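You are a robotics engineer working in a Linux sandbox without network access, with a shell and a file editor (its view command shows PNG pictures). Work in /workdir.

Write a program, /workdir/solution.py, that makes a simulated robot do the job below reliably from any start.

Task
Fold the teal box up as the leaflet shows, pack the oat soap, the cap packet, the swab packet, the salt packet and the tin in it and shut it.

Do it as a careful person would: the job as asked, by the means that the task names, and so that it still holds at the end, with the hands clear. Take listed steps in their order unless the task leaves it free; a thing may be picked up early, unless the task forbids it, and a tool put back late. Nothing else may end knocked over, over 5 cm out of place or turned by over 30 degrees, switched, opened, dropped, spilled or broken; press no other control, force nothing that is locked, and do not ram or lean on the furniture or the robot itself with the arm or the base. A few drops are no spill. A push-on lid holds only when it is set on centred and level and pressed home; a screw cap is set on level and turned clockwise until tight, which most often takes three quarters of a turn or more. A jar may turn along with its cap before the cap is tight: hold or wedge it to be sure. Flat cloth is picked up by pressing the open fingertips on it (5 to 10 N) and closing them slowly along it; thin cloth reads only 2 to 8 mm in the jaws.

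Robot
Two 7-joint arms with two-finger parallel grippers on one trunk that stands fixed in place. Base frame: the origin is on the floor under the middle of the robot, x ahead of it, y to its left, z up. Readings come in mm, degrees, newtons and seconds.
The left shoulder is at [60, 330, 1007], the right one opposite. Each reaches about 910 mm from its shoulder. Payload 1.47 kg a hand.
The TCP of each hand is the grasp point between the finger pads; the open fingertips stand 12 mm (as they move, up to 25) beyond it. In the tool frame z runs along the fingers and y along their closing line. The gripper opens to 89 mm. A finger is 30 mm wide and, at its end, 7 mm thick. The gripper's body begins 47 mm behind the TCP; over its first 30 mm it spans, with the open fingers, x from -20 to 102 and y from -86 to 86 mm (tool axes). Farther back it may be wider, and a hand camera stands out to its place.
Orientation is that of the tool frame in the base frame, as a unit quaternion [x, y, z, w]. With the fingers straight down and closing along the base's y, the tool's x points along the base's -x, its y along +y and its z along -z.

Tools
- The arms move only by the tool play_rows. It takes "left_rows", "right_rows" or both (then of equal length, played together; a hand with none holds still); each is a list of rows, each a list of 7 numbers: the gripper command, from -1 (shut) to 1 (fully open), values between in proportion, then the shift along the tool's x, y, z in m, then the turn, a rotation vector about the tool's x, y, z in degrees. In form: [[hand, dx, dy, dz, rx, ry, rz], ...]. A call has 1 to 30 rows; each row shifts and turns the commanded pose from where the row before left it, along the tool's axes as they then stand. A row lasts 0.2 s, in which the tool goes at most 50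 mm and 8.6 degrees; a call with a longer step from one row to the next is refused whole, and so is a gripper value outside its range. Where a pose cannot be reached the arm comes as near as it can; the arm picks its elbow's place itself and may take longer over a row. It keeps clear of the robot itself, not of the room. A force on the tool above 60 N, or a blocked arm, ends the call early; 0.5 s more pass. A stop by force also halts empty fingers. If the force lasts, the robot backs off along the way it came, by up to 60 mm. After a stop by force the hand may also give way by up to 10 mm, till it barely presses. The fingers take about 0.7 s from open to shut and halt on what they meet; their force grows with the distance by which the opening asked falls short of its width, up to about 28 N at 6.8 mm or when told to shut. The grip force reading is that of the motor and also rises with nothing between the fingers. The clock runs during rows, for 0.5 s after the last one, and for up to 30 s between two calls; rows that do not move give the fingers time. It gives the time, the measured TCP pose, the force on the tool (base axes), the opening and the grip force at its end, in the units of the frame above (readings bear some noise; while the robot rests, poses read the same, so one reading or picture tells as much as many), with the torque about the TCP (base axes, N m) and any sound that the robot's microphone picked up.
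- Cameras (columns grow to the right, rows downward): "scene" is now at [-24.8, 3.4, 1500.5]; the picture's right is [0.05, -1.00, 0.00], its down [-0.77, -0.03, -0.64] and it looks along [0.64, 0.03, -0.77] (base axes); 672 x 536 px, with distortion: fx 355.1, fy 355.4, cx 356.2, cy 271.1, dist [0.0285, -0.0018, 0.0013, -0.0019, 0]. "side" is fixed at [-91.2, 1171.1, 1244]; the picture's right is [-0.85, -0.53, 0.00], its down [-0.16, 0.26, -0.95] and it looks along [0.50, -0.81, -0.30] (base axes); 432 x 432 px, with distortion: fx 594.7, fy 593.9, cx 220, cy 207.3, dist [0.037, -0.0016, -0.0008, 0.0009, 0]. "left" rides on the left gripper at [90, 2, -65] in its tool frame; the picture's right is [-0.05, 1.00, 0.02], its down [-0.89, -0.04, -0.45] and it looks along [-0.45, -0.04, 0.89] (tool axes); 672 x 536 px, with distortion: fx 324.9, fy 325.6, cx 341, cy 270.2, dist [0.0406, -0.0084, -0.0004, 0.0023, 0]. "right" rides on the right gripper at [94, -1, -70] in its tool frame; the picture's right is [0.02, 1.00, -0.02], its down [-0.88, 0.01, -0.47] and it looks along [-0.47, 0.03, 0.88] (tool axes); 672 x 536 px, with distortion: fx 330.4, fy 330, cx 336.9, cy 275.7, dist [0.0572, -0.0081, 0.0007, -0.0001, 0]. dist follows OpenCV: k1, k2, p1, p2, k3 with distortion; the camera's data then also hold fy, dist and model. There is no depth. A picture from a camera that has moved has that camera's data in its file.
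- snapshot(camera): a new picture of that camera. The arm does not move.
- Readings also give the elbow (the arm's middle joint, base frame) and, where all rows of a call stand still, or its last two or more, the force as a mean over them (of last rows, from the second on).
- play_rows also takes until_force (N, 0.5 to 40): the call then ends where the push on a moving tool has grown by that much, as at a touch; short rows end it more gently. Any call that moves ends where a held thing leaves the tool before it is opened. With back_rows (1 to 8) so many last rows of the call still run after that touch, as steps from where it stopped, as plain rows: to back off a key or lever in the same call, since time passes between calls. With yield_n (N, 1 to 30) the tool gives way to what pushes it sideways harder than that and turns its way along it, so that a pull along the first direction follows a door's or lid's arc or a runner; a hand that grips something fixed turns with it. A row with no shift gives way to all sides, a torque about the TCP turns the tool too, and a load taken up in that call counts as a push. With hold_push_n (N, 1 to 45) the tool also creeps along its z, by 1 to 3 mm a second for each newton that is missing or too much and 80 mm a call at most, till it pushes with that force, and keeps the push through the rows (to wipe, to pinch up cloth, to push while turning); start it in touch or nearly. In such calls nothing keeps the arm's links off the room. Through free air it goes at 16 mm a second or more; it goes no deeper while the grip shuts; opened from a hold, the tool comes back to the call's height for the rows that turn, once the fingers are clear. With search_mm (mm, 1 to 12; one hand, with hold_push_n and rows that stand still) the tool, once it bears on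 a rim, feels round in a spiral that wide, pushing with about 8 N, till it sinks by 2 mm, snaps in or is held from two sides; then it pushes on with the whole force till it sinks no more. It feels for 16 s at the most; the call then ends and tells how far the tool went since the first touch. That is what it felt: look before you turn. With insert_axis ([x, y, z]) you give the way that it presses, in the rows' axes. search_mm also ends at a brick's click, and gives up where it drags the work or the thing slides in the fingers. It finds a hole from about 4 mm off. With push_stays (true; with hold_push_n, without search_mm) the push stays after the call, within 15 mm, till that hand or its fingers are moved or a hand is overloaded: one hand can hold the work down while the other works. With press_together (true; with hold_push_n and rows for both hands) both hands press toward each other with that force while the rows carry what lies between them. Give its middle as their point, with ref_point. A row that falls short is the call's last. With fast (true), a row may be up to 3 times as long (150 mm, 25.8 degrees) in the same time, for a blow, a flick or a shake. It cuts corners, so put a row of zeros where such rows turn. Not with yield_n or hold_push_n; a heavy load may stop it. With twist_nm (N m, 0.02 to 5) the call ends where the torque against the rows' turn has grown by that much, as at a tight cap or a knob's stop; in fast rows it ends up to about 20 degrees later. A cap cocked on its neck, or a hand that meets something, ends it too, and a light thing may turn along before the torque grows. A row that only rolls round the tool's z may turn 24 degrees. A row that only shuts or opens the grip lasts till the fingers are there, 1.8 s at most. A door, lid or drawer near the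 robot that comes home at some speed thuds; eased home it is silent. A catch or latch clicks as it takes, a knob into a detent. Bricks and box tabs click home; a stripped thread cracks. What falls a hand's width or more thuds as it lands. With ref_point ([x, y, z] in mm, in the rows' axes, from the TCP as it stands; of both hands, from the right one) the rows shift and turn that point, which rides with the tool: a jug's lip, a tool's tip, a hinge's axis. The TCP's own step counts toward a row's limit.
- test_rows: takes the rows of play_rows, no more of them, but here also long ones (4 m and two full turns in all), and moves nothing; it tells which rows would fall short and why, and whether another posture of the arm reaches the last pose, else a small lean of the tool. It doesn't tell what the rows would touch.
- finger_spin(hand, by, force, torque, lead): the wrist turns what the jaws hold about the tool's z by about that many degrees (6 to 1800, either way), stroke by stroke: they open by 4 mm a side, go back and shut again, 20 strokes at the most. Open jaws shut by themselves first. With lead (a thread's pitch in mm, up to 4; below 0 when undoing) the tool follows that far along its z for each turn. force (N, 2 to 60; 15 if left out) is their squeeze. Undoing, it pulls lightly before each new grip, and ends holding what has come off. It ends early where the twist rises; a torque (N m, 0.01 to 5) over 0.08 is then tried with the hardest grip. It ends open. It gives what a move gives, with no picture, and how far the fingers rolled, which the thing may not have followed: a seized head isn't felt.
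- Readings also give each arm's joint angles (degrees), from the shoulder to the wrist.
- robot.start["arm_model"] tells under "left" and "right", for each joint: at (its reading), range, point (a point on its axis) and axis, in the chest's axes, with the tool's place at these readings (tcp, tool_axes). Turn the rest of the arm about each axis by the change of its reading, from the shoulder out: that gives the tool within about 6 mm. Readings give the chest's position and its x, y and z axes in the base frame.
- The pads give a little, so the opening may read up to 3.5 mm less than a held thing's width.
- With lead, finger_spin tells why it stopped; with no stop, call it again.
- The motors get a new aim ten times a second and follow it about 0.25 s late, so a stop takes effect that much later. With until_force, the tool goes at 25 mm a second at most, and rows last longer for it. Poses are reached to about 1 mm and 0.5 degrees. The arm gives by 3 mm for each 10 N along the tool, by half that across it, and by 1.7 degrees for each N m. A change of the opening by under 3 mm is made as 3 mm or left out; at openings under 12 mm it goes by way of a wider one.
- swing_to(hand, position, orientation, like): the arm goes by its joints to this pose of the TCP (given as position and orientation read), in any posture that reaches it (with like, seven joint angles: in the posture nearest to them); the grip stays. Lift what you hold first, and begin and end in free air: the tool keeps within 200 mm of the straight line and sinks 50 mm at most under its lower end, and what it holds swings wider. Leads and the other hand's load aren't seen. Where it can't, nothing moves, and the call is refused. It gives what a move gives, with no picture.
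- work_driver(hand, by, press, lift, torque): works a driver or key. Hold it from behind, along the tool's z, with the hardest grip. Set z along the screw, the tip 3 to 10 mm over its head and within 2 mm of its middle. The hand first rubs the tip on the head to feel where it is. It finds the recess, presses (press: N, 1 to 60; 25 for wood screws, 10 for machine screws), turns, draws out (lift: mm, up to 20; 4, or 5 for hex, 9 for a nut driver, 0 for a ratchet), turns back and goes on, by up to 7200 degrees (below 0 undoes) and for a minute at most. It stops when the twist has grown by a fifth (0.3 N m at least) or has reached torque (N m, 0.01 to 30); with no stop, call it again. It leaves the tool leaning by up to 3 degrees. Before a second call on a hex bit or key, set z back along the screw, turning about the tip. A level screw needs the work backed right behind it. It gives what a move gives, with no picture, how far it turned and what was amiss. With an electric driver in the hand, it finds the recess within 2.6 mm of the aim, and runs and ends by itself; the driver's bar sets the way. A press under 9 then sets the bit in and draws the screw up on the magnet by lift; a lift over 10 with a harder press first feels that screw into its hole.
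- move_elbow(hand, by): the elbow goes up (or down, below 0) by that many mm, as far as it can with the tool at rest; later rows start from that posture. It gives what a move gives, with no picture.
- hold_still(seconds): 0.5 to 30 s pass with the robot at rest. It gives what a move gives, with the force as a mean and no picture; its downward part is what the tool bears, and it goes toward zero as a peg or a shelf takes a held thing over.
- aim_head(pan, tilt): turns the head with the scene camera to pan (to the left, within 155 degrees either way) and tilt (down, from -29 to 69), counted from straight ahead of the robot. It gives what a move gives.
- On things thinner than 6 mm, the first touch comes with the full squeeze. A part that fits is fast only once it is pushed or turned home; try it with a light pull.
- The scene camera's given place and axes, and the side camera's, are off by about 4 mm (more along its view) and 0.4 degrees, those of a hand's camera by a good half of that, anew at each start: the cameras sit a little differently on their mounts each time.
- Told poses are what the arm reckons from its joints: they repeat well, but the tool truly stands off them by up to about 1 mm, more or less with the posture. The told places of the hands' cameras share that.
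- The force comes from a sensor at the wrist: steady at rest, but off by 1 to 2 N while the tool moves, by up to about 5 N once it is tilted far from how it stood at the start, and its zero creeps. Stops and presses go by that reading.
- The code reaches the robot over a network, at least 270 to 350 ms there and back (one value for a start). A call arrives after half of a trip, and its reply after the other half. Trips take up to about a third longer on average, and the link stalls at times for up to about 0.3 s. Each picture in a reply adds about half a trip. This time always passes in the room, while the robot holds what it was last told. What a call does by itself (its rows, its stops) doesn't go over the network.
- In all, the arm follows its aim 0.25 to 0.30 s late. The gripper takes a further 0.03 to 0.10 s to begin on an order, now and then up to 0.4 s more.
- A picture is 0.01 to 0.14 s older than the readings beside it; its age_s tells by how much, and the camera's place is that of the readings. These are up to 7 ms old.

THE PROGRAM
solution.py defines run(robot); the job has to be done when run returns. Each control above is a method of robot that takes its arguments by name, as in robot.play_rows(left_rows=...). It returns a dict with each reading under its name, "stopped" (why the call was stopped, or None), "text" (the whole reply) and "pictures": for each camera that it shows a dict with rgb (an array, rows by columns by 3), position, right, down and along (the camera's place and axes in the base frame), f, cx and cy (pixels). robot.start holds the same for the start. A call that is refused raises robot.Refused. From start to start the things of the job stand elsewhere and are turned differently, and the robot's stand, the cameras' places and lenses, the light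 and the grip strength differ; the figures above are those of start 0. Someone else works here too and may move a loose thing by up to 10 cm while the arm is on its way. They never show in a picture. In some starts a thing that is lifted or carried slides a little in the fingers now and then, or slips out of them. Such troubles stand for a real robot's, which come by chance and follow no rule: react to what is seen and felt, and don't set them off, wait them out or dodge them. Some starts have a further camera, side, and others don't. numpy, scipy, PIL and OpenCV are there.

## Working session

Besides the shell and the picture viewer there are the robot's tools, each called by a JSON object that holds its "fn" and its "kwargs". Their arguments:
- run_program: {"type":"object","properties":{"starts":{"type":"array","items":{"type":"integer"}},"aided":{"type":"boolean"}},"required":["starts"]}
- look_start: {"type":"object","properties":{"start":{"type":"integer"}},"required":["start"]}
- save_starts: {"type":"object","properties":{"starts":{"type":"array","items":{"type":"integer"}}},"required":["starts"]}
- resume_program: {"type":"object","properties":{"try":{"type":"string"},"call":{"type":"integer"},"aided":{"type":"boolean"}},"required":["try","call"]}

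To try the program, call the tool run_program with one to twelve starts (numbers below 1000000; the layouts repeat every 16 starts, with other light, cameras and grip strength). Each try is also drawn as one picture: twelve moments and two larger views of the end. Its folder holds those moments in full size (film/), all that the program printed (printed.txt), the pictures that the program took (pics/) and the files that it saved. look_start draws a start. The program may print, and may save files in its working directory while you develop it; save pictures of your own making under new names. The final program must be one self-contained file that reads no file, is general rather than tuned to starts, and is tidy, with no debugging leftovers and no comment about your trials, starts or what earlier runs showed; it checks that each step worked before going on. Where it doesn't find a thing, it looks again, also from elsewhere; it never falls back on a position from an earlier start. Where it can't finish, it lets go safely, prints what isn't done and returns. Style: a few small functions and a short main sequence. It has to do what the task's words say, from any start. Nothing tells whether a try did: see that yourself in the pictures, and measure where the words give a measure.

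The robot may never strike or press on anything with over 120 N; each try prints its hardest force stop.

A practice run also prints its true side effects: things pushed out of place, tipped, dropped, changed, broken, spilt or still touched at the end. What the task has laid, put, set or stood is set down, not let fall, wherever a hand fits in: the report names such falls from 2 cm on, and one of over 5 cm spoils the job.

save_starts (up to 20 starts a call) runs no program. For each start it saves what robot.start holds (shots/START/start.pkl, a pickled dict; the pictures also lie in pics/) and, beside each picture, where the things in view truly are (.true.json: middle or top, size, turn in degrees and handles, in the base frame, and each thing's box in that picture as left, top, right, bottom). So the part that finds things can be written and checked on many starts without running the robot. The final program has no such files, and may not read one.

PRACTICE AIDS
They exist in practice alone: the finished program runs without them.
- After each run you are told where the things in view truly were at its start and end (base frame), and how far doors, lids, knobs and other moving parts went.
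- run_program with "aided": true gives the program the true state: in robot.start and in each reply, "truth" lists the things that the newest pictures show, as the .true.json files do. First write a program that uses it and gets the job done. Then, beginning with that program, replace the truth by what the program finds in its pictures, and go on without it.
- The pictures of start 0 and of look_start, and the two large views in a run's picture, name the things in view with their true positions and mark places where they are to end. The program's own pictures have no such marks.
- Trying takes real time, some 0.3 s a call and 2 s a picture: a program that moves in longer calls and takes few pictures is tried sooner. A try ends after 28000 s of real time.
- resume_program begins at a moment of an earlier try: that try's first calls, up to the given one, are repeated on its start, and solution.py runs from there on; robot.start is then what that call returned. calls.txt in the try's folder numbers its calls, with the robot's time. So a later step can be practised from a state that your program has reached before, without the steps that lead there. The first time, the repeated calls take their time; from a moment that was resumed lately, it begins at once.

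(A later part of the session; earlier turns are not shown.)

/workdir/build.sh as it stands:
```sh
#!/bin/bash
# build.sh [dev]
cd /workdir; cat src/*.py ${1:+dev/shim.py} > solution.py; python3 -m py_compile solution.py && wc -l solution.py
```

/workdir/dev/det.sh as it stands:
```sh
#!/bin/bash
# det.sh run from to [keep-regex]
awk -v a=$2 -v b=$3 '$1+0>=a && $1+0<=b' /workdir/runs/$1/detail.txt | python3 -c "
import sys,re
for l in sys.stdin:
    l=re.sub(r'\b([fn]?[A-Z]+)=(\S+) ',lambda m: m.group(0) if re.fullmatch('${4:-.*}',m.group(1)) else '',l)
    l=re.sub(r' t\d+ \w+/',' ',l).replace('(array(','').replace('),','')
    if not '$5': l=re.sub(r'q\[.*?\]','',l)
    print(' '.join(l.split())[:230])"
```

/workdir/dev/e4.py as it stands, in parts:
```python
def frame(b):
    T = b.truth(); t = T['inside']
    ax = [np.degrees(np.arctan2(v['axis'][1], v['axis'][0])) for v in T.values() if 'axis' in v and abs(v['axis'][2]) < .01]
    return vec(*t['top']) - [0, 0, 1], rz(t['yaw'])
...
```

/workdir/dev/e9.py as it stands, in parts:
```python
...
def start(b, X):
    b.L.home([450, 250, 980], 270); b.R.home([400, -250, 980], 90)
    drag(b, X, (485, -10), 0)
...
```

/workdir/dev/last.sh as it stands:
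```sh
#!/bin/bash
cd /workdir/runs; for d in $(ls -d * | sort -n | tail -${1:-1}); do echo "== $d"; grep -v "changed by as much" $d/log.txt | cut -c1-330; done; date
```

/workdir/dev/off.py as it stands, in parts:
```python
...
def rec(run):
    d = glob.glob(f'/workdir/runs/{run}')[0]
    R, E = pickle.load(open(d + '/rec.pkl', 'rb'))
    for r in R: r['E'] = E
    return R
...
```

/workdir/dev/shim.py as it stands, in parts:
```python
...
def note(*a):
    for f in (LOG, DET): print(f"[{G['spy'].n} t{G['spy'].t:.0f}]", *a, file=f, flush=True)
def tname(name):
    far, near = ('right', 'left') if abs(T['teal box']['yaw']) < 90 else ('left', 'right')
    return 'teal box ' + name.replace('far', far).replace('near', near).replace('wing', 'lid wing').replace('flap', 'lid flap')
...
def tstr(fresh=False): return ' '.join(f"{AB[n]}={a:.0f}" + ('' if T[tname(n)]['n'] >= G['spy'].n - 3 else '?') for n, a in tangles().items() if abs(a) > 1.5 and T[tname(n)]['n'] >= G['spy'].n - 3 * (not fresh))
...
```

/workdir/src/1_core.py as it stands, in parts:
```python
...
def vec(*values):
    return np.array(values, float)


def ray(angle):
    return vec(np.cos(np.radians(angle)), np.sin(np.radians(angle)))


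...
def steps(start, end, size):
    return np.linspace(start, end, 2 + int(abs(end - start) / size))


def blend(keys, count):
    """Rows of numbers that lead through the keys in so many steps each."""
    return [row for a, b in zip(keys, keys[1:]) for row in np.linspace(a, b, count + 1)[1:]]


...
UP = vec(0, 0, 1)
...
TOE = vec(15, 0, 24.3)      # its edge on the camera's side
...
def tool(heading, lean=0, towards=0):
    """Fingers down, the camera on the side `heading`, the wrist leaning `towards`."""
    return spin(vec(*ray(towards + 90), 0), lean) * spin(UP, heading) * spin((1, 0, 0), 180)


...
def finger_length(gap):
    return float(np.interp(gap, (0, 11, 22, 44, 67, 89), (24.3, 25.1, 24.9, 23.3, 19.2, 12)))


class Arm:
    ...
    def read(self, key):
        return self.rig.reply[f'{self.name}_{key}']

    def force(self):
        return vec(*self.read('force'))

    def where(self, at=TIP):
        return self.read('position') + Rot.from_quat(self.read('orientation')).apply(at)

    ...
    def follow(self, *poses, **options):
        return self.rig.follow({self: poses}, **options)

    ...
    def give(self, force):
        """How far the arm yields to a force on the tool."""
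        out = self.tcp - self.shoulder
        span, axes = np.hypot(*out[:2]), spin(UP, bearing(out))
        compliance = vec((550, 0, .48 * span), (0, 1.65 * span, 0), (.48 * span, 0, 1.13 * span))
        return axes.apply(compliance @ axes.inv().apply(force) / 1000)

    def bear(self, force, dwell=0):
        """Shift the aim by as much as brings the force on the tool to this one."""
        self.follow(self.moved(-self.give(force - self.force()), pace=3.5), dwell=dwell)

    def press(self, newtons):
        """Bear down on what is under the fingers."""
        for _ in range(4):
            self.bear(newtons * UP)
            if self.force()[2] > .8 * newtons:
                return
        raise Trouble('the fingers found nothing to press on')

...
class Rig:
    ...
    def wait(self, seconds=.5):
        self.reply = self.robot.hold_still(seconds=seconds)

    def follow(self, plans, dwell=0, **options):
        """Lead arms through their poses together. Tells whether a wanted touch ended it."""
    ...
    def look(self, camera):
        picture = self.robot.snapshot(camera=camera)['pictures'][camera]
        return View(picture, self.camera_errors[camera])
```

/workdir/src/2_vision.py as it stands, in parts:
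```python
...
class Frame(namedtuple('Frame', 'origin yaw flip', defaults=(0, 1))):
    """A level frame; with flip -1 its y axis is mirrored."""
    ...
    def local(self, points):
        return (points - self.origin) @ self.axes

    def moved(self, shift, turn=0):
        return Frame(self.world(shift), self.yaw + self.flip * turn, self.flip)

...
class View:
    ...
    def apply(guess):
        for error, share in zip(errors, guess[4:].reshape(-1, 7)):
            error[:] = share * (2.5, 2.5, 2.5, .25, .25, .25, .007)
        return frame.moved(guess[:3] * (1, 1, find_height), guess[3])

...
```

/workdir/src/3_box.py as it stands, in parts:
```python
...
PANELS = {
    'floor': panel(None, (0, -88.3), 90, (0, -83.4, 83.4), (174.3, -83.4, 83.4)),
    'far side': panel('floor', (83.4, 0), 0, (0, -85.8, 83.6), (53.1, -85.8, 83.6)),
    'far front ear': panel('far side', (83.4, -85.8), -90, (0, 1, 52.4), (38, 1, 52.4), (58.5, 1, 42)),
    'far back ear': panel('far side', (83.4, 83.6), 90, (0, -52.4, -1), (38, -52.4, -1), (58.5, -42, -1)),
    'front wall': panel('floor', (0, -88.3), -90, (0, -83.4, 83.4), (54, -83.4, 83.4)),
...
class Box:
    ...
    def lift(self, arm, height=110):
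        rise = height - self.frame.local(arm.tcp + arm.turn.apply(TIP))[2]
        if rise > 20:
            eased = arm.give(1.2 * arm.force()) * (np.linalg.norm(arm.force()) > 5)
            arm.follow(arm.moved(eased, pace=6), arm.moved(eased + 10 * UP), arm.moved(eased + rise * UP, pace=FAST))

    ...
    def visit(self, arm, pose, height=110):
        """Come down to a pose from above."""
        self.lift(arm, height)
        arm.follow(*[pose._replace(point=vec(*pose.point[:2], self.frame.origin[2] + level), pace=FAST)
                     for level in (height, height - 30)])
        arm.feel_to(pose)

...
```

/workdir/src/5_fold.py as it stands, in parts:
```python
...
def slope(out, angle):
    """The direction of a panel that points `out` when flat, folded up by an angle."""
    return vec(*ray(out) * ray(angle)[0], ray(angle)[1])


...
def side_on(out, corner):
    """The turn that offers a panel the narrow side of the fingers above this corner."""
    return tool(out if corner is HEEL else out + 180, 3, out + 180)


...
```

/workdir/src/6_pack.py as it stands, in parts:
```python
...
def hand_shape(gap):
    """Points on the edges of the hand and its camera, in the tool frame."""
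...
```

```bash
cd /workdir && dev/det.sh 065_start14 284 292 'WT' q | grep -v '^\['; dev/det.sh 063_start14 240 280 'WT' q | awk 'NR%4==1'; python3 - <<'E'
import pickle,glob
s=pickle.load(open(glob.glob('/workdir/shots/*/start.pkl')[0],'rb'))
for h in 'left','right':
    m=s['arm_model'][h]; print(h,m)
E
grep -E 'roll_front|clicks' runs/061*/log.txt runs/062_start1/log.txt
```

```text
284 _run_code R [ 1.1 -85.6 10.8] F[-1.2 3.6 2.1] g8 q[35, 4, -13, 150, -6, 28, 33] WT=60 [0.4, 1.3, 0.7] -0.0, 0)
285 bear R [ 1.4 -85.8 9.4] F[ 1.6 -2.6 9.5] g9 q[35, 4, -12, 150, -6, 28, 34] WT=60 [ 0.4, 1.3, -0.3] -0.0, 0)
286 bear R [ 1.4 -85.8 9.2] F[-2.2 -2. 23.6] g9 q[34, 4, -12, 150, -6, 28, 34] WT=60 [ 0.4, 1.3, -0.3] -0.0, 0)
287 bear R [ 1.6 -85.7 8.7] F[ 0.6 -0.9 32.9] g8 q[34, 4, -12, 150, -6, 27, 34] WT=61 [ 0.4, 1.3, -0.3] -0.0, 0)
288 bear R [ 1.6 -85.7 8.3] F[-0.7 -0.8 38.4] g8 q[34, 4, -12, 151, -6, 27, 34] WT=64 [ 0.4, 1.3, -0.3] -0.0, 0)
289 bear R [ 1.6 -85.5 7.4] F[ 0.3 1. 39.2] g8 q[34, 4, -12, 151, -7, 26, 34] WT=66 [ 0.4, 1.3, -0.3] -0.0, 0)
290 bear R [ 1.7 -85.7 6.2] F[ 0.4 -1.3 39.2] g8 q[34, 4, -12, 151, -7, 26, 34] WT=68 [ 0.4, 1.3, -0.3] -0.0, 0)
291 _run_code R [ 1.4 -85.8 5.9] F[2.6 7.6 5.3] g8 q[34, 4, -12, 151, -7, 26, 34] WT=69 [ 0.4, 1.3, -0.3] -0.0, 0)
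292 _run_code R [ 1. -85.4 6.2] F[-0.7 -0.1 0.6] g31 q[34, 4, -12, 151, -5, 25, 32] WT=59 [ 0.4, 1.3, -0.3] -0.0, 0)
240 lift R [ -2.3 -35. 145.6] F[ 0. -0.2 0.3] g0 q[70, -31, -53, 151, -8, 39, 122] [ 1.4, -0.5, -0.3] 0.2, 0)
245 feel_to L [-0.1 42.1 10.1] F[-1. 0.8 1.4] g0 q[12, 28, 33, 129, 23, 14, 102] [ 1.4, -0.5, -0.3] 0.2, 0)
252 prise R [ -0.5 -219.6 -0.4] F[-1.9 -0.6 3.4] g0 q[-10, 0, 9, 159, -8, 22, 103] [ 0.4, 1.3, -0.3] -0.0, 0)
256 prise R [ -0.4 -226.4 10.3] F[-0.4 -0.1 0.3] g0 q[-10, -3, 8, 159, -6, 25, 101] [ 0.4, 1.3, -0.3] -0.0, 0)
260 raise_front R [ 0.6 -164.6 70. ] F[-0.2 -0.1 0.4] g0 q[-8, -13, 6, 156, 34, 40, 67] [ 0.4, 1.3, -0.3] -0.0, 0)
264 raise_front R [ 0.9 -94.6 63.3] F[ 0.3 -1.2 0.6] g0 q[-2, -10, 16, 155, 31, 33, 84] WT=5 [ 0.4, 1.3, -0.3] -0.0, 0)
268 bear R [ 1. -88.5 57. ] F[ 2.4 -4.8 12.9] g0 q[-5, -7, 25, 152, 8, 33, 109] WT=54 [ 0.4, 1.3, -0.3] -0.0, 0)
273 lift R [ 0. -91. 170.3] F[-0.4 -0.3 0.8] g0 q[-4, -22, 21, 143, 11, 57, 106] WT=36 [ 0.3, 2.3, -0.3] -0.0, 0)
278 roll_front R [ 2. -82.1 9.4] F[0.3 0.8 1.4] g16 q[33, 3, -12, 151, 1, 25, 26] WT=65 [ 0.3, 2.3, -0.3] -0.0, 0)
left {'at': [38.75, -10.93, -11.34, 114.37, -2.18, 76.4, -151.78], 'range': [[-175.0, 175.0], [-116.0, 118.0], [-175.0, 175.0], [-3.0, 181.0], [-175.0, 175.0], [-95.0, 178.0], [-175.0, 175.0]], 'point': [[60.0, 330.0, 0.0], [60.0, 330.0, 0.0], [16.7, 364.8, 287.7], [62.6, 341.2, 297.4], [373.6, 178.2, 291.9], [373.6, 178.2, 291.9], [440.5, 142.4, 194.9]], 'axis': [[0.0, 0.0, -1.0], [0.626, 0.7798, 0.0], [0.1479, -0.1187, -0.9819], [0.4632, 0.8855, -0.0373], [-0.857, 0.4582, 0.2358], [0.4715, 0.8819, -0.0003], [0.0007, 0.0, 1.0]], 'slides': [False, False, False, False, False, False, False], 'tcp': [440.4, 142.4, 45.1], 'tool_axes': [[-1.0, -0.0016, 0.0007], [-0.0016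, 1.0, 0.0], [-0.0007, 0.0, -1.0]]}
right {'at': [82.89, -32.45, -62.83, 126.04, -30.06, 72.66, -145.98], 'range': [[-175.0, 175.0], [-116.0, 118.0], [-175.0, 175.0], [-3.0, 181.0], [-175.0, 175.0], [-95.0, 178.0], [-175.0, 175.0]], 'point': [[60.0, -330.0, 0.0], [60.0, -330.0, 0.0], [40.5, -486.0, 247.3], [89.4, -471.7, 260.1], [398.7, -310.0, 221.9], [398.7, -310.0, 221.9], [461.8, -267.6, 124.9]], 'axis': [[0.0, 0.0, 1.0], [-0.9923, 0.1238, 0.0], [-0.0664, -0.5324, 0.8439], [-0.3602, 0.8015, 0.4773], [0.7915, 0.5334, -0.2985], [-0.5591, 0.8291, -0.0009], [0.0002, -0.001, -1.0]], 'slides': [False, False, False, False, False, False, False], 'tcp': [461.8, -267.7, -24.9], 'tool_axes': [[-1.0, 0.0005, -0.0002], [0.0005, 1.0, -0.001], [0.0002, -0.001, -1.0]]}
```

```bash
cd /workdir && cat > tmp/c.py <<'E'
arm = box.front
def pose(wall, depth, lean, gap, clear=0):
    point = PANELS['front wall'].hinge + (54 - depth) * slope(-90, wall) + (1 + clear) * slope(-90, wall - 90)
    return box.pose(point, tool(0, lean, -90), vec(0, max(gap, 6) / 2, finger_length(gap)), gap)
def show(*a):
    rig.look('right'); note(*a, rig.clicks, tstr())
way = (30, 0, 40, 80), (55, 12, 45, 80), (88, 12, 45, 80), (89, 14, 45, 55), (90, 34, 45, 52), (90, 38, 35, 40), (90, 40, 17, 30), (90, 48, 0, 24)
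rig.look('left'); rig.look('scene'); show()
box.visit(arm, pose(*way[0]), 130)
arm.follow(*[pose(*row) for row in blend(way, 5)]); show('forked')
for f in .25, .5, .75, 1:
    arm.follow(pose(90, 48 - 14 * f, 0, 24, 18 * f)._replace(pace=3)); show(f)
arm.follow(pose(90, 34, 0, 0), dwell=1); show('shut')
for n in 20, 35:
    arm.bear(n * UP, dwell=.6); show(n)
arm.follow(arm.moved(arm.give(arm.force()), pace=4))
arm.follow(arm.moved(gap=30), dwell=.6); show('opened')
box.visit(arm, box.pose((0, -86, 60), tool(-90)))
arm.press(25); show('pressed')
box.lift(arm)
E
python3 dev/res.py 063_start0 276 tmp/c.py
```

```text
1173 solution.py
```

{"fn": "resume_program", "kwargs": {"try": "063_start0", "call": 276, "aided": true}}

```text
start 0: the program ran to its end; ended at 639 s after 33 calls; force stops 0; side effects: none; picture: runs/066_start0/film.png
truly, at the start (base frame, mm): teal box middle [584.0, 24.0, 744.0], turned 27.0 degrees; oat soap middle [700.0, 462.0, 752.0], turned 68.0 degrees; teal box inside top [583.0, 25.0, 745.0], turned 27.0 degrees; cap packet middle [617.0, -381.0, 752.0], turned -132.0 degrees; swab packet middle [457.0, 432.0, 752.0], turned 65.0 degrees; salt packet middle [766.0, -243.0, 753.0], turned 56.0 degrees; tin middle [596.0, -233.0, 752.0], turned 86.0 degrees; teal box left lid wing middle [389.0, 181.0, 744.0], turned to 0.0 degrees (shut 90.0, open 0.0); teal box lid middle [481.0, 224.0, 744.0], turned to 0.0 degrees (shut 90.0, open 0.0); teal box left back ear middle [434.0, 75.0, 744.0], turned to 0.0 degrees (shut 90.0, open 0.0); teal box lid flap middle [432.0, 319.0, 744.0], turned to 0.0 degrees (shut 90.0, open 0.0); teal box back wall middle [531.0, 126.0, 744.0], turned to -0.0 degrees (shut 90.0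, open 0.0); teal box right lid wing middle [569.0, 274.0, 744.0], turned to 0.0 degrees (shut 90.0, open 0.0); teal box right back ear middle [630.0, 176.0, 744.0], turned to 0.0 degrees (shut 90.0, open 0.0); teal box left side middle [485.0, -26.0, 744.0], turned to -0.0 degrees (shut 90.0, open 0.0); teal box right side middle [682.0, 75.0, 744.0], turned to -0.0 degrees (shut 90.0, open 0.0)
truly, at the end (base frame, mm): teal box middle [583.0, 25.0, 744.0], turned 27.0 degrees; oat soap middle [700.0, 462.0, 752.0], turned 68.0 degrees; teal box inside top [583.0, 26.0, 745.0], turned 27.0 degrees; cap packet middle [583.0, -447.0, 752.0], turned -132.0 degrees; swab packet middle [453.0, 457.0, 752.0], turned 66.0 degrees; salt packet middle [766.0, -243.0, 753.0], turned 56.0 degrees; tin middle [452.0, -443.0, 752.0], turned 85.0 degrees; teal box left side middle [485.0, -26.0, 745.0], turned to 2.7 degrees (shut 90.0, open 0.0); teal box left front ear middle [538.0, -127.0, 745.0], turned to 0.0 degrees (shut 90.0, open 0.0); teal box left back ear middle [434.0, 75.0, 745.0], turned to 0.0 degrees (shut 90.0, open 0.0); teal box front wall middle [636.0, -77.0, 744.0], turned to -0.0 degrees (shut 90.0, open 0.0); teal box wall top middle [649.0, -103.0, 744.0], turned to 0.0 degrees (shut 90.0, open 0.0); teal box back wall middle [531.0, 126.0, 744.0], turned to -0.0 degrees (shut 90.0, open 0.0); teal box inner wall middle [662.0, -129.0, 744.0], turned to -0.0 degrees (shut 90.0, open 0.0); teal box left lid wing middle [389.0, 181.0, 744.0], turned to -0.0 degrees (shut 90.0, open 0.0); teal box right side middle [682.0, 75.0, 744.0], turned to 0.0 degrees (shut 90.0, open 0.0)
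truly, parts that move: teal box left lid wing turns from 90 (shut) to 0 (open) degrees: 0 at the start, 0 to 0 on the way, -0 at the end; teal box lid turns from 90 (shut) to 0 (open) degrees: 0 at the start, 0 to 0 on the way, 0 at the end; teal box left back ear turns from 90 (shut) to 0 (open) degrees: 0 at the start, 0 to 0 on the way, 0 at the end; teal box lid flap turns from 90 (shut) to 0 (open) degrees: 0 at the start, 0 to 0 on the way, -0 at the end; teal box back wall turns from 90 (shut) to 0 (open) degrees: -0 at the start, -0 to -0 on the way, -0 at the end; teal box right lid wing turns from 90 (shut) to 0 (open) degrees: 0 at the start, 0 to 0 on the way, 0 at the end; teal box right back ear turns from 90 (shut) to 0 (open) degrees: 0 at the start, 0 to 0 on the way, 0 at the end; teal box left side turns from 90 (shut) to 0 (open) degrees: -0 at the start, -0 to 2.7 on the way, 2.7 at the end
```

```bash
cd /workdir && dev/det.sh 066_start0 0 999 'FW|WT|IW'
```

```text
[280 t587] 0 nS=3
281 visit R [ -0.2 -99. 118.4] F[ 0.3 -0.3 -0.3] g80 [133.3, 148.9, 0.3] 28.3, 0)
282 feel_to R [ -0.5 -99.2 44.5] F[ 0.2 -0.5 -0.1] g80 [133.3, 148.9, 0.3] 28.3, 0)
283 _run_code R [ 0.3 -75.6 18.2] F[ 0.1 -0.4 -0.1] g30 [133.3, 148.9, 0.3] 28.3, 0)
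284 _run_code R [ 0.4 -78.3 6.1] F[ 0.1 -0.4 -0.1] g24 [133.3, 148.9, 0.3] 28.3, 0)
[285 t606] forked 0 nS=3
286 _run_code R [ -0.1 -82.7 9.8] F[ 0. -0.4 -0.2] g24 [133.3, 148.9, 0.3] 28.3, 0)
[287 t607] 0.25 0 nS=3
288 _run_code R [ -0.4 -86.9 13.9] F[ 0.1 -0.3 -0.2] g24 [133.3, 148.9, 0.3] 28.3, 0)
[289 t609] 0.5 0 nS=3
290 _run_code R [ -0.3 -91.1 16.7] F[ 0.1 -0.4 -0.2] g24 [133.3, 148.9, 0.3] 28.3, 0)
[291 t611] 0.75 0 nS=3
292 _run_code R [ -0.2 -95.7 21. ] F[ 0.2 -0.3 -0.2] g24 [133.3, 148.9, 0.3] 28.3, 0)
[293 t613] 1 0 nS=3
294 _run_code R [ 0.2 -86.5 19.8] F[ 0.1 -0.3 0. ] g0 [133.3, 148.9, 0.3] 28.3, 0)
[295 t615] shut 0 nS=3
296 bear R [ -3.6 -87.5 11.3] F[ 0.2 -0.2 -0.1] g0 [133.3, 148.9, 0.3] 28.3, 0)
[297 t618] 20 0 nS=3
298 bear R [ -8.2 -90.1 -1.2] F[-0.2 -0.1 8.1] g0 [133.3, 148.9, 0.3] 28.3, 0)
[299 t621] 35 0 nS=3
300 _run_code R [ -8.3 -90.1 -1.2] F[ 0.5 -0.8 2.5] g0 [133.3, 148.9, 0.3] 28.3, 0)
301 _run_code R [ -8.5 -90.3 -0.7] F[ 0.1 -1.4 3.8] g30 [133.3, 148.9, 0.3] 28.3, 0)
[302 t625] opened 0 nS=3
303 lift R [ -8.7 -89.7 110.2] F[ 0.4 -0.5 -0.3] g30 [133.3, 148.9, 0.3] 28.3, 0)
304 visit R [ -0.1 -86.1 80.3] F[ 0.3 -0.4 -0.2] g0 [133.3, 148.9, 0.3] 28.3, 0)
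305 feel_to R [ -0.1 -86.4 60.1] F[ 0.1 -0.2 0. ] g0 [133.3, 148.9, 0.3] 28.3, 0)
306 bear R [ -4.6 -87.6 48.6] F[ 0.1 -0.3 -0.1] g0 [133.3, 148.9, 0.3] 28.3, 0)
307 bear R [ -8.9 -89.1 37.3] F[ 0. -0.5 -0.2] g0 [133.3, 148.9, 0.3] 28.3, 0)
308 bear R [-13.3 -91.6 26.5] F[ 0.2 -0.3 -0.1] g0 [133.3, 148.9, 0.3] 28.3, 0)
309 bear R [-17.1 -93.5 15. ] F[ 0.2 -0.2 -0.1] g0 [133.3, 148.9, 0.3] 28.3, 0)
[309 t639] Traceback (most recent call last):
File "solution.py", line 1202, in run
arm.press(25); show('pressed')
~~~~~~~~~^^^^
File "solution.py", line 171, in press
raise Trouble('the fingers found nothing to press on')
<run_path>.Trouble: the fingers found nothing to press on
nS=3
```

```bash
cd /workdir && cat > tmp/c.py <<'E'
arm = box.front; out = 180; length = 53.1; corner = TOE
outward = box.frame.axes @ slope(out, 0)
def state():
    rig.look(arm.name); t = T[tname('near side')]
    z = box.frame.local(arm.where(corner))
    return f"a={t['now']:.1f}{'' if t['n'] == robot.n else '?'} slip={z[2] - z0 - 53.1 * ray(t['now'])[1]:.2f} x={z[0]:.1f} y={z[1]:.1f} F={arm.force() @ box.frame.axes}"
first = True
for y, lean, push, size in (22, 3, 12, 4), (22, 3, 12, 11), (22, 3, 12, 1.5), (22, 3, 7, 4), (22, 3, 17, 4), (22, 12, 12, 4), (40, 3, 12, 4):
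    hinge = vec(-83.4, y, 0); turn = tool(0, lean, 0)
    p = box.pose(hinge + (length + 8) * slope(out, 0) + 3 * UP, turn, corner)
    box.visit(arm, p) if first else arm.follow(p)
    first = False
    arm.follow(arm.moved(-5 * UP, pace=3))
    for _ in range(6):
        arm.bear((push - 1) * outward + 5 * UP)
        if arm.force() @ outward - arm.force()[2] > push - 8.5: break
    z0 = box.frame.local(arm.where(corner))[2]
    note('---', y, lean, push, size, round(z0, 2), state())
    start = arm.tcp + arm.give(arm.force()) - length * outward
    def rub(a):
        f = box.frame.axes @ (push * slope(out, a) - slope(out, a + 90))
        return arm.moved(start + box.frame.axes @ slope(out, a) * length - arm.give(f) - arm.tcp)
    arm.follow(*map(rub, steps(0, 10.9, size)))
    note(state()); rig.wait(2); note(state())
    arm.follow(rub(3)); arm.follow(p)
E
python3 dev/res.py 063_start7 141 tmp/c.py
```

```text
1173 solution.py
```

{"fn": "resume_program", "kwargs": {"try": "063_start7", "call": 141, "aided": true}}

```text
start 7: the program ran to its end; ended at 409 s after 83 calls; force stops 0; side effects: guest box is still touched; picture: runs/067_start7/film.png
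truly, at the start (base frame, mm): teal box middle [589.0, 94.0, 738.0], turned -5.0 degrees; oat soap middle [426.0, 431.0, 747.0], turned 139.0 degrees; teal box inside top [589.0, 95.0, 739.0], turned -5.0 degrees; cap packet middle [753.0, 486.0, 746.0], turned 140.0 degrees; swab packet middle [857.0, -94.0, 745.0], turned 34.0 degrees; salt packet middle [691.0, -251.0, 747.0], turned -17.0 degrees; tin middle [517.0, -165.0, 747.0], turned -168.0 degrees; teal box left front ear middle [469.0, -11.0, 738.0], turned to -0.0 degrees (shut 90.0, open 0.0); teal box inner wall middle [574.0, -78.0, 738.0], turned to -0.0 degrees (shut 90.0, open 0.0); teal box wall top middle [577.0, -49.0, 738.0], turned to -0.0 degrees (shut 90.0, open 0.0); teal box front wall middle [579.0, -20.0, 738.0], turned to -0.0 degrees (shut 90.0, open 0.0); teal box left side middle [478.0, 103.0, 738.0], turned to -0.0 degrees (shut 90.0, open 0.0); teal box left back ear middle [488.0, 216.0, 738.0], turned to 0.0 degrees (shut 90.0, open 0.0); teal box left lid wing middle [506.0, 330.0, 738.0], turned to 0.0 degrees (shut 90.0, open 0.0); teal box right front ear middle [689.0, -29.0, 738.0], turned to -0.0 degrees (shut 90.0, open 0.0); teal box back wall middle [598.0, 208.0, 738.0], turned to -0.0 degrees (shut 90.0, open 0.0)
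truly, at the end (base frame, mm): teal box middle [599.0, 92.0, 738.0], turned 0.0 degrees; oat soap middle [400.0, 502.0, 747.0], turned 138.0 degrees; teal box inside top [599.0, 93.0, 739.0], turned 0.0 degrees; cap packet middle [576.0, 547.0, 746.0], turned 138.0 degrees; swab packet middle [857.0, -94.0, 745.0], turned 34.0 degrees; salt packet middle [495.0, -498.0, 747.0], turned -18.0 degrees; tin middle [610.0, -435.0, 747.0], turned -169.0 degrees; teal box back wall middle [599.0, 206.0, 738.0], turned to 0.0 degrees (shut 90.0, open 0.0); teal box left side middle [488.0, 92.0, 738.0], turned to 0.8 degrees (shut 90.0, open 0.0); teal box left back ear middle [488.0, 205.0, 738.0], turned to 0.0 degrees (shut 90.0, open 0.0); teal box right side middle [709.0, 92.0, 738.0], turned to 0.0 degrees (shut 90.0, open 0.0); teal box right back ear middle [709.0, 206.0, 738.0], turned to 0.1 degrees (shut 90.0, open 0.0); teal box front wall middle [599.0, -22.0, 738.0], turned to 0.1 degrees (shut 90.0, open 0.0); teal box lid middle [598.0, 317.0, 738.0], turned to -0.0 degrees (shut 90.0, open 0.0); teal box left front ear middle [489.0, -22.0, 738.0], turned to -0.0 degrees (shut 90.0, open 0.0); teal box left lid wing middle [497.0, 320.0, 738.0], turned to 0.0 degrees (shut 90.0, open 0.0)
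truly, parts that move: teal box left front ear turns from 90 (shut) to 0 (open) degrees: -0 at the start, -0 to -0 on the way, -0 at the end; teal box inner wall turns from 90 (shut) to 0 (open) degrees: -0 at the start, -0 to -0 on the way, -0 at the end; teal box wall top turns from 90 (shut) to 0 (open) degrees: -0 at the start, -0 to -0 on the way, -0 at the end; teal box front wall turns from 90 (shut) to 0 (open) degrees: -0 at the start, -0 to 0.1 on the way, 0.1 at the end; teal box left side turns from 90 (shut) to 0 (open) degrees: -0 at the start, -0 to 10.4 on the way, 0.8 at the end; teal box left back ear turns from 90 (shut) to 0 (open) degrees: 0 at the start, 0 to 0 on the way, 0 at the end; teal box left lid wing turns from 90 (shut) to 0 (open) degrees: 0 at the start, 0 to 0 on the way, 0 at the end; teal box right front ear turns from 90 (shut) to 0 (open) degrees: -0 at the start, -0 to -0 on the way, 0 at the end
```

```bash
cd /workdir && dev/last.sh
```

```text
== 067_start7
[148 t312] --- 22 3 12 4 -1.66 a=0.0 slip=0.00 x=-138.1 y=19.7 F=[-10.3   0.3   6.1]
[150 t314] a=9.6 slip=0.59 x=-135.0 y=18.4 F=[-9.1  0.   0.4]
[152 t317] a=10.0 slip=0.63 x=-134.5 y=18.3 F=[-8.7 -1.1  0.3]
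[159 t326] --- 22 3 12 11 -1.56 a=0.9 slip=-0.83 x=-135.7 y=18.7 F=[-9.   0.2  4.8]
[161 t328] a=9.5 slip=-0.67 x=-133.4 y=16.6 F=[-11.   -1.7   0.4]
[163 t331] a=9.6 slip=-0.73 x=-132.9 y=16.5 F=[-10.4  -1.7   0.2]
[170 t339] --- 22 3 12 1.5 -1.33 a=0.9 slip=-0.83 x=-134.6 y=18.3 F=[-7.8  0.7  3.8]
[172 t342] a=10.0 slip=-0.83 x=-132.4 y=16.8 F=[-9.7  0.1  0. ]
[174 t346] a=10.0 slip=-0.80 x=-132.0 y=16.4 F=[-9.4 -0.3  0.2]
[183 t355] --- 22 3 7 4 -1.35 a=0.8 slip=-0.74 x=-133.9 y=17.5 F=[-4.3  0.1  4.9]
[185 t357] a=9.8 slip=-0.87 x=-133.1 y=17.5 F=[-6.5  0.1  0. ]
[187 t360] a=10.4 slip=-0.82 x=-133.0 y=17.2 F=[-6.3  0.6 -0.2]
[194 t369] --- 22 3 17 4 -1.34 a=0.9 slip=-0.83 x=-133.5 y=17.8 F=[-14.6   0.1   5.3]
[196 t371] a=9.1 slip=-0.97 x=-129.3 y=14.8 F=[-13.9  -3.    0.9]
[198 t374] a=9.2 slip=-0.96 x=-129.0 y=14.8 F=[-13.5  -2.9   0.9]
[206 t385] --- 22 12 12 4 -1.5 a=0.9 slip=-0.83 x=-131.9 y=16.4 F=[-10.    0.9   4.1]
[208 t387] a=10.1 slip=-0.77 x=-130.4 y=15.5 F=[-10.1   0.1   0.6]
[210 t390] a=10.2 slip=-0.46 x=-130.1 y=15.1 F=[-10.   -0.7   0.7]
[218 t401] --- 40 3 12 4 -1.58 a=0.9 slip=-0.83 x=-133.3 y=36.0 F=[-11.8  -1.2   5.9]
[220 t403] a=10.3 slip=-0.75 x=-131.5 y=35.3 F=[-10.8  -0.1   0.4]
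[222 t406] a=10.4 slip=-0.74 x=-131.2 y=35.1 F=[-10.5  -0.5   0.3]
[224 t409] END 
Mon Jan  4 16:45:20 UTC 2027
```

```bash
cd /workdir && cat > tmp/v1.py <<'E'
exec(open('/workdir/dev/off.py').read())
for r in rec('067_start7'):
    f=Frame(*r['box'][0]); p=r['reply']
    print(r['n'], f.local(vec(*p['left_position'])), vec(*p['left_force'])@f.axes, vec(*p['right_force'])@f.axes, f.local(vec(*r['truth']['teal box']['centre'])), r['truth']['teal box']['yaw'])
E
python3 tmp/v1.py
cat > tmp/clr.py <<'E'
exec(open('/workdir/dev/off.py').read())
def cloud(point,turn,at,gap=0): return vec(*point)-turn.apply(at)+turn.apply(hand_shape(gap))
def dist(a,b): return KDTree(a).query(b)[0].min()
for pin in (45,55),(65,55),(65,45),(70,35):
  P=cloud((*pin,0),tool(90,28,90),TOE)
  for y in 22,35,45,55:
    print(pin,y,[round(dist(P,cloud(vec(-83.4,y,0)+53*slope(180,a),side_on(180,TOE),TOE))) for a in (0,45,70)],'visit',min(round(dist(P,cloud((-142,y,z),side_on(180,TOE),TOE))) for z in range(0,120,10)))
  print('  push',[round(dist(P,cloud(vec(-83.4,-20,0)+39*slope(180,a),side_on(180,TOE),TOE))) for a in (90,120,160)])
E
python3 tmp/clr.py
```

```text
148 [39.  53.4 26.8] [ 0.2 -0.5 30.7] [-10.3   0.3   6.1] [-0.8 -0.8 -0. ] -5.0
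150 [40.4 54.1 27. ] [ 3.9 -1.  29. ] [-9.1  0.   0.4] [ 2.2 -0.5 -0. ] -4.0
152 [40.7 54.1 27. ] [ 4.6 -0.8 28.5] [-8.7 -1.1  0.3] [ 2.2 -0.5 -0. ] -4.0
159 [40.3 54.3 27. ] [ 4.1 -0.6 28.8] [-9.   0.2  4.8] [ 2.2 -0.5 -0. ] -4.0
161 [40.8 54.4 26.9] [ 5.5 -0.9 28. ] [-11.   -1.7   0.4] [ 4.3 -1.3 -0. ] -3.0
163 [41.1 54.5 26.9] [ 6.  -0.8 27.8] [-10.4  -1.7   0.2] [ 4.3 -1.3 -0. ] -3.0
170 [40.7 54.7 26.9] [ 4.9 -0.5 28.5] [-7.8  0.7  3.8] [ 4.2 -0.3 -0. ] -3.0
172 [41.2 54.6 26.9] [ 6.2 -0.8 27.9] [-9.7  0.1  0. ] [ 5.3 -1.2 -0. ] -2.0
174 [41.5 54.7 27. ] [ 6.5 -0.6 27.6] [-9.4 -0.3  0.2] [ 5.3 -1.2 -0. ] -2.0
183 [40.8 54.8 26.9] [ 4.8 -0.3 28.7] [-4.3  0.1  4.9] [ 5.3 -1.2 -0. ] -2.0
185 [40.8 54.8 26.9] [ 5.  -0.3 28.3] [-6.5  0.1  0. ] [ 5.3 -1.2 -0. ] -2.0
187 [40.8 54.7 26.9] [ 4.7 -0.3 28.6] [-6.3  0.6 -0.2] [ 5.3 -1.2 -0. ] -2.0
194 [40.8 54.8 26.9] [ 5.2 -0.4 28.2] [-14.6   0.1   5.3] [ 5.3 -1.2 -0. ] -2.0
196 [42.5 55.6 26.9] [ 8.4 -0.2 26.6] [-13.9  -3.    0.9] [ 9.3 -1.9 -0. ] -1.0
198 [42.9 55.9 26.9] [ 9.1 -0.  26.3] [-13.5  -2.9   0.9] [ 9.2 -0.9 -0. ] -1.0
206 [41.2 55.8 26.9] [ 5.4  0.5 28.3] [-10.    0.9   4.1] [ 8.2 -1.  -0. ] -1.0
208 [41.5 55.6 26.9] [ 6.   0.3 27.9] [-10.1   0.1   0.6] [ 8.3 -2.  -0. ] 0.0
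210 [41.7 55.6 26.9] [ 6.4  0.2 27.6] [-10.   -0.7   0.7] [ 9.3 -1.9 -0. ] 0.0
218 [41.1 55.8 26.9] [ 5.3  0.5 28.1] [-11.8  -1.2   5.9] [ 8.3 -2.  -0. ] 0.0
220 [41.3 55.7 26.9] [ 5.6  0.1 27.9] [-10.8  -0.1   0.4] [ 9.3 -1.9 -0. ] 0.0
222 [41.6 55.7 26.9] [ 6.2  0.  27.7] [-10.5  -0.5   0.3] [ 9.3 -1.9 -0. ] 0.0
(45, 55) 22 [28, 21, 13] visit 32
(45, 55) 35 [22, 18, 4] visit 27
(45, 55) 45 [22, 20, 3] visit 28
(45, 55) 55 [27, 26, 9] visit 31
  push [53, 52, 38]
(65, 55) 22 [45, 39, 25] visit 50
(65, 55) 35 [42, 37, 19] visit 47
(65, 55) 45 [42, 39, 19] visit 47
(65, 55) 55 [44, 42, 22] visit 49
  push [53, 53, 50]
(65, 45) 22 [42, 37, 20] visit 47
(65, 45) 35 [42, 39, 19] visit 47
(65, 45) 45 [44, 42, 22] visit 49
(65, 45) 55 [46, 39, 26] visit 51
  push [43, 43, 43]
(70, 35) 22 [46, 42, 23] visit 52
(70, 35) 35 [49, 46, 27] visit 54
(70, 35) 45 [51, 44, 30] visit 56
(70, 35) 55 [47, 42, 25] visit 53
  push [34, 33, 34]
```

```bash
cd /workdir
cat > tmp/c0.py <<'E'
arm = box.front
def show(*a):
    rig.look('right'); note(*a, rig.clicks, tstr())
for n, s in (12, .42), (22, .42), (28, .42), (32, .15), (34, .15), (36, .15), (38, .15):
    arm.bear(n * box.frame.axes @ (0, -s, 1), dwell=.8)
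box.lift(arm)
E
cat > tmp/c1.py <<'E'
def pose(wall, depth, lean, gap, clear=0):
    point = PANELS['front wall'].hinge + (54 - depth) * slope(-90, wall) + (1 + clear) * slope(-90, wall - 90)
    return box.pose(point, tool(0, lean, -90), vec(0, max(gap, 6) / 2, finger_length(gap)), gap)
way = (30, 0, 40, 80), (55, 12, 45, 80), (88, 12, 45, 80), (89, 14, 45, 55), (90, 34, 45, 52), (90, 38, 35, 40), (90, 40, 17, 30), (90, 48, 0, 24)
box.visit(arm, pose(*way[0]), 130)
arm.follow(*[pose(*row) for row in blend(way, 5)]); show('forked')
for f in .25, .5, .75, 1:
    arm.follow(pose(90, 48 - 14 * f, 0, 24, 18 * f)._replace(pace=3))
arm.follow(pose(90, 34, 0, 0), dwell=1); show('shut')
for n in 20, 35:
    arm.bear(n * UP, dwell=.6); show(n)
arm.follow(arm.moved(arm.give(arm.force()), pace=4))
arm.follow(arm.moved(gap=30), dwell=.6); show('opened')
box.visit(arm, box.pose((0, -86, 60), tool(-90)))
arm.press(25); show('pressed')
box.lift(arm)
E
cat tmp/c0.py tmp/c1.py > tmp/c.py
python3 dev/res.py 063_start14 265 tmp/c.py
```

```text
1173 solution.py
```

{"fn": "resume_program", "kwargs": {"try": "063_start14", "call": 265, "aided": true}}

```text
start 14: the program ran to its end; ended at 663 s after 34 calls; force stops 0; side effects: guest box is still touched; picture: runs/068_start14/film.png
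truly, at the start (base frame, mm): teal box middle [544.0, -126.0, 739.0], turned 3.0 degrees; oat soap middle [416.0, -421.0, 748.0], turned 135.0 degrees; teal box inside top [544.0, -125.0, 740.0], turned 3.0 degrees; cap packet middle [542.0, -418.0, 747.0], turned 0.0 degrees; swab packet middle [804.0, 201.0, 748.0], turned -177.0 degrees; salt packet middle [411.0, 268.0, 748.0], turned 91.0 degrees; tin middle [647.0, -289.0, 749.0], turned -101.0 degrees; teal box lid middle [534.0, 98.0, 739.0], turned to -0.0 degrees (shut 90.0, open 0.0); teal box left lid wing middle [432.0, 97.0, 739.0], turned to 0.0 degrees (shut 90.0, open 0.0); teal box back wall middle [539.0, -12.0, 739.0], turned to -0.0 degrees (shut 90.0, open 0.0); teal box left back ear middle [429.0, -18.0, 739.0], turned to 0.0 degrees (shut 90.0, open 0.0); teal box lid flap middle [529.0, 204.0, 739.0], turned to 0.0 degrees (shut 90.0, open 0.0); teal box right lid wing middle [635.0, 107.0, 739.0], turned to 0.0 degrees (shut 90.0, open 0.0); teal box inner wall middle [552.0, -299.0, 739.0], turned to 0.0 degrees (shut 90.0, open 0.0); teal box right back ear middle [649.0, -8.0, 739.0], turned to 0.0 degrees (shut 90.0, open 0.0); teal box left front ear middle [439.0, -245.0, 739.0], turned to -0.0 degrees (shut 90.0, open 0.0)
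truly, at the end (base frame, mm): teal box middle [405.0, -120.0, 739.0], turned -6.0 degrees; oat soap middle [416.0, -421.0, 748.0], turned 135.0 degrees; teal box inside top [405.0, -119.0, 740.0], turned -6.0 degrees; cap packet middle [504.0, -534.0, 747.0], turned 0.0 degrees; swab packet middle [804.0, 201.0, 748.0], turned -177.0 degrees; salt packet middle [416.0, 361.0, 748.0], turned 90.0 degrees; tin middle [369.0, -559.0, 748.0], turned -101.0 degrees; teal box left back ear middle [360.0, -29.0, 766.0], turned to 89.0 degrees (shut 90.0, open 0.0); teal box right back ear middle [469.0, -41.0, 766.0], turned to 88.8 degrees (shut 90.0, open 0.0); teal box back wall middle [417.0, -6.0, 739.0], turned to 0.0 degrees (shut 90.0, open 0.0); teal box inner wall middle [395.0, -215.0, 797.0], turned to 63.7 degrees (shut 90.0, open 0.0); teal box left side middle [322.0, -111.0, 766.0], turned to 90.1 degrees (shut 90.0, open 0.0); teal box right side middle [489.0, -129.0, 766.0], turned to 89.3 degrees (shut 90.0, open 0.0); teal box wall top middle [393.0, -240.0, 784.0], turned to 40.7 degrees (shut 90.0, open 0.0); teal box front wall middle [394.0, -223.0, 760.0], turned to 51.5 degrees (shut 90.0, open 0.0); teal box left front ear middle [343.0, -198.0, 766.0], turned to 91.4 degrees (shut 90.0, open 0.0)
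truly, parts that move: teal box lid turns from 90 (shut) to 0 (open) degrees: -0 at the start, -0 to -0 on the way, -0 at the end; teal box left lid wing turns from 90 (shut) to 0 (open) degrees: 0 at the start, 0 to 0 on the way, 0 at the end; teal box back wall turns from 90 (shut) to 0 (open) degrees: -0 at the start, -0.1 to -0 on the way, 0 at the end; teal box left back ear turns from 90 (shut) to 0 (open) degrees: 0 at the start, -43.2 to 155.5 on the way, 89 at the end; teal box lid flap turns from 90 (shut) to 0 (open) degrees: 0 at the start, 0 to 0 on the way, -0 at the end; teal box right lid wing turns from 90 (shut) to 0 (open) degrees: 0 at the start, 0 to 0.1 on the way, 0.1 at the end; teal box inner wall turns from 90 (shut) to 0 (open) degrees: 0 at the start, 0 to 107.9 on the way, 63.7 at the end; teal box right back ear turns from 90 (shut) to 0 (open) degrees: 0 at the start, -35.7 to 155.2 on the way, 88.8 at the end
```

```bash
cd /workdir && dev/det.sh 068_start14 0 999 'FW|WT|IW|nFE'
```

```text
267 bear R [ 0.8 -91.5 60.7] F[ 1.5 -3.4 6.8] g0 FW=91 WT=18 IW=58 nFE=96 [ 0.4, 1.3, -0.3] -0.0, 0)
268 bear R [ 0.7 -89.3 57.8] F[ 2.7 -3.6 11.5] g0 FW=91 WT=41 IW=48 nFE=103 [ 0.4, 1.3, -0.3] -0.0, 0)
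269 bear R [ 0.9 -88.4 57.2] F[ 0.6 -11.6 22.8] g0 FW=91 WT=49 IW=40 nFE=113 [ 0.4, 1.3, -0.3] -0.0, 0)
270 bear R [ 1. -88.1 56.7] F[-3.1 -4.6 30.4] g0 FW=91 WT=54 IW=36 nFE=110 [ 0.4, 1.3, -0.3] -0.0, 0)
271 bear R [ 1. -87.7 56.3] F[-1.8 -5.4 33. ] g0 FW=91 WT=60 IW=30 nFE=108 [ 0.4, 1.3, -0.3] -0.0, 0)
272 bear R [ 0.9 -87.5 56. ] F[ 1.1 -3.8 33. ] g0 FW=91 WT=66 IW=25 nFE=105 [ 0.4, 1.3, -0.3] -0.0, 0)
273 bear R [ 0.9 -87.5 55.4] F[ 0.8 -6.1 35.1] g0 FW=91 WT=73 IW=19 nFE=104 [ 0.4, 1.3, -0.3] -0.0, 0)
274 lift R [ -2.9 -90.9 125.3] F[-0.1 -0.3 0. ] g0 FW=52 WT=39 IW=32 nFE=91 [ 0.4, 1.3, -0.3] -0.0, 0)
275 visit R [ -0.6 -100. 117.9] F[ 0. -0.3 0.6] g80 FW=52 WT=39 IW=32 [ 0.4, 1.3, -0.3] -0.0, 0)
276 feel_to R [ -1.2 -100. 43.5] F[-0.5 -0.3 0.5] g80 FW=52 WT=39 IW=32 nFE=91 [ 0.4, 1.3, -0.3] -0.0, 0)
277 _run_code R [ -1.4 -75.7 18.1] F[0.5 1.3 1.3] g30 FW=88 WT=72 IW=76 nFE=90 [ 0.4, 1.3, -0.3] -0.0, 0)
278 _run_code R [ -1. -78. 6.] F[-0.4 0.7 1.1] g24 FW=89 WT=75 IW=88 nFE=90 [ 0.4, 1.3, -0.3] -0.0, 0)
[279 t631] forked 0 FW=89 WT=75 IW=87 nFE=90 nBE=89
280 _run_code R [ -1.3 -82.6 9.3] F[ 0.1 1. -0.5] g24 FW=89 WT=74 IW=93 nFE=90 [ 0.4, 1.3, -0.3] -0.0, 0)
281 _run_code R [ -1.1 -87.7 12.5] F[-0.1 1.4 -0.3] g24 FW=89 WT=73 IW=99 nFE=90 [ 0.4, 1.3, -0.3] -0.0, 0)
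282 _run_code R [ -1.1 -91.3 15.1] F[-0.2 2.2 -0.3] g24 FW=90 WT=73 IW=104 nFE=90 [ 0.4, 1.3, -0.3] -0.0, 0)
283 _run_code R [ -1. -93.9 18.4] F[-0.1 6.2 -3.4] g25 FW=90 WT=73 IW=107 nFE=90 [ 0.4, 1.3, -0.3] -0.0, 0)
284 _run_code R [ -0.8 -85.8 18.7] F[1.4 5.3 0.4] g6 FW=90 WT=72 IW=108 nFE=90 [ 0.5, 0.3, -0.3] -0.0, 0)
[285 t639] shut 0 FW=90 WT=72 IW=108 nFE=90 nBE=89
286 bear R [ -0.7 -85.8 18.7] F[-2.8 -2.3 16.7] g6 FW=90 WT=72 IW=108 nFE=90 [ 0.5, 0.3, -0.3] -0.0, 0)
[287 t642] 20 0 FW=90 WT=72 IW=108 nFE=90 nBE=89
288 bear R [ -0.7 -85.8 18.4] F[-1.4 -1.3 30.3] g6 FW=90 WT=73 IW=107 nFE=90 [ 0.5, 0.3, -0.3] -0.0, 0)
[289 t644] 35 0 FW=90 WT=73 IW=107 nFE=90 nBE=89
290 _run_code R [ -0.7 -85.8 18.3] F[3.4 2.4 4.1] g6 FW=90 WT=74 IW=106 nFE=90 [ 0.5, 0.3, -0.3] -0.0, 0)
291 _run_code R [ -0.9 -85.4 18.6] F[-0.4 0.9 0.6] g30 FW=89 WT=63 IW=97 nFE=90 [ 0.5, 0.3, -0.3] -0.0, 0)
[292 t649] opened 0 FW=89 WT=63 IW=97 nFE=90 nBE=89
293 lift R [ -3.7 -87.7 108.4] F[-0.3 -0.3 0.2] g30 FW=52 WT=42 IW=64 nFE=90 [ 0.5, 0.3, -0.3] -0.0, 0)
294 visit R [ -1. -87.5 78.2] F[ 0.2 -0.1 0.1] g0 FW=52 WT=42 IW=64 nFE=90 [ 0.5, 0.3, -0.3] -0.0, 0)
295 feel_to R [ -1.4 -87.2 58.8] F[ 0.1 -0.2 0.9] g0 FW=50 WT=46 IW=71 nFE=90 [ 0.5, 0.3, -0.3] -0.0, 0)
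296 bear R [ -1.2 -86.5 56.4] F[-1.4 0.3 14.7] g0 FW=51 WT=43 IW=76 nFE=90 [ 0.5, 0.3, -0.3] -0.0, 0)
297 bear R [ -1.1 -86.2 56.1] F[-0.5 1. 20.1] g0 FW=51 WT=40 IW=78 nFE=92 [ 0.5, 0.3, -0.3] -0.0, 0)
[298 t660] pressed 0 FW=52 WT=40 IW=78 nFE=93 nBE=89
299 lift R [ -3.5 -87.3 118.7] F[ 0.1 -0.3 0.4] g0 FW=52 WT=41 IW=64 nFE=91 [ 0.5, 0.3, -0.3] -0.0, 0)
[299 t663] END FW=52 WT=41 IW=64 nFE=91 nBE=89
```

```bash
cd /workdir && cat > tmp/c0.py <<'E'
arm = box.front
def show(*a):
    rig.look('right'); note(*a, rig.clicks, tstr())
for n, s in (12, .42), (22, .42), (28, .42), (34, .3):
    arm.bear(n * box.frame.axes @ (0, -s, 1), dwell=.4)
for _ in range(2): arm.follow(arm.moved(), dwell=2)
for k in range(8):
    arm.bear(38 * box.frame.axes @ (0, -.3, 1), dwell=.6)
rig.look('left'); rig.look('right')
box.lift(arm)
E
cat tmp/c0.py tmp/c1.py > tmp/c.py
python3 dev/res.py 063_start14 265 tmp/c.py
```

```text
1173 solution.py
```

{"fn": "resume_program", "kwargs": {"try": "063_start14", "call": 265, "aided": true}}

```text
start 14: the program ran to its end; ended at 679 s after 43 calls; force stops 0; side effects: guest box is still touched; picture: runs/069_start14/film.png
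truly, at the start (base frame, mm): teal box middle [544.0, -126.0, 739.0], turned 3.0 degrees; oat soap middle [416.0, -421.0, 748.0], turned 135.0 degrees; teal box inside top [544.0, -125.0, 740.0], turned 3.0 degrees; cap packet middle [542.0, -418.0, 747.0], turned 0.0 degrees; swab packet middle [804.0, 201.0, 748.0], turned -177.0 degrees; salt packet middle [411.0, 268.0, 748.0], turned 91.0 degrees; tin middle [647.0, -289.0, 749.0], turned -101.0 degrees; teal box lid middle [534.0, 98.0, 739.0], turned to -0.0 degrees (shut 90.0, open 0.0); teal box left lid wing middle [432.0, 97.0, 739.0], turned to 0.0 degrees (shut 90.0, open 0.0); teal box back wall middle [539.0, -12.0, 739.0], turned to -0.0 degrees (shut 90.0, open 0.0); teal box left back ear middle [429.0, -18.0, 739.0], turned to 0.0 degrees (shut 90.0, open 0.0); teal box lid flap middle [529.0, 204.0, 739.0], turned to 0.0 degrees (shut 90.0, open 0.0); teal box right lid wing middle [635.0, 107.0, 739.0], turned to 0.0 degrees (shut 90.0, open 0.0); teal box inner wall middle [552.0, -299.0, 739.0], turned to 0.0 degrees (shut 90.0, open 0.0); teal box right back ear middle [649.0, -8.0, 739.0], turned to 0.0 degrees (shut 90.0, open 0.0); teal box left front ear middle [439.0, -245.0, 739.0], turned to -0.0 degrees (shut 90.0, open 0.0)
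truly, at the end (base frame, mm): teal box middle [406.0, -120.0, 739.0], turned -6.0 degrees; oat soap middle [416.0, -421.0, 748.0], turned 135.0 degrees; teal box inside top [406.0, -118.0, 740.0], turned -6.0 degrees; cap packet middle [504.0, -534.0, 747.0], turned 0.0 degrees; swab packet middle [804.0, 201.0, 748.0], turned -177.0 degrees; salt packet middle [416.0, 361.0, 748.0], turned 90.0 degrees; tin middle [369.0, -559.0, 748.0], turned -101.0 degrees; teal box left back ear middle [360.0, -29.0, 766.0], turned to 89.0 degrees (shut 90.0, open 0.0); teal box right back ear middle [469.0, -41.0, 766.0], turned to 88.8 degrees (shut 90.0, open 0.0); teal box back wall middle [418.0, -6.0, 739.0], turned to 0.0 degrees (shut 90.0, open 0.0); teal box wall top middle [396.0, -204.0, 794.0], turned to 73.1 degrees (shut 90.0, open 0.0); teal box left side middle [323.0, -111.0, 766.0], turned to 90.1 degrees (shut 90.0, open 0.0); teal box right side middle [489.0, -129.0, 766.0], turned to 89.6 degrees (shut 90.0, open 0.0); teal box inner wall middle [397.0, -201.0, 768.0], turned to 105.6 degrees (shut 90.0, open 0.0); teal box front wall middle [396.0, -206.0, 766.0], turned to 89.7 degrees (shut 90.0, open 0.0); teal box left front ear middle [343.0, -198.0, 766.0], turned to 89.6 degrees (shut 90.0, open 0.0)
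truly, parts that move: teal box lid turns from 90 (shut) to 0 (open) degrees: -0 at the start, -0 to -0 on the way, -0 at the end; teal box left lid wing turns from 90 (shut) to 0 (open) degrees: 0 at the start, 0 to 0 on the way, 0 at the end; teal box back wall turns from 90 (shut) to 0 (open) degrees: -0 at the start, -0 to -0 on the way, 0 at the end; teal box left back ear turns from 90 (shut) to 0 (open) degrees: 0 at the start, 0 to 89.1 on the way, 89 at the end; teal box lid flap turns from 90 (shut) to 0 (open) degrees: 0 at the start, 0 to 0 on the way, 0 at the end; teal box right lid wing turns from 90 (shut) to 0 (open) degrees: 0 at the start, 0 to 0 on the way, 0 at the end; teal box inner wall turns from 90 (shut) to 0 (open) degrees: 0 at the start, 0 to 106.7 on the way, 105.6 at the end; teal box right back ear turns from 90 (shut) to 0 (open) degrees: 0 at the start, 0 to 88.8 on the way, 88.8 at the end
```

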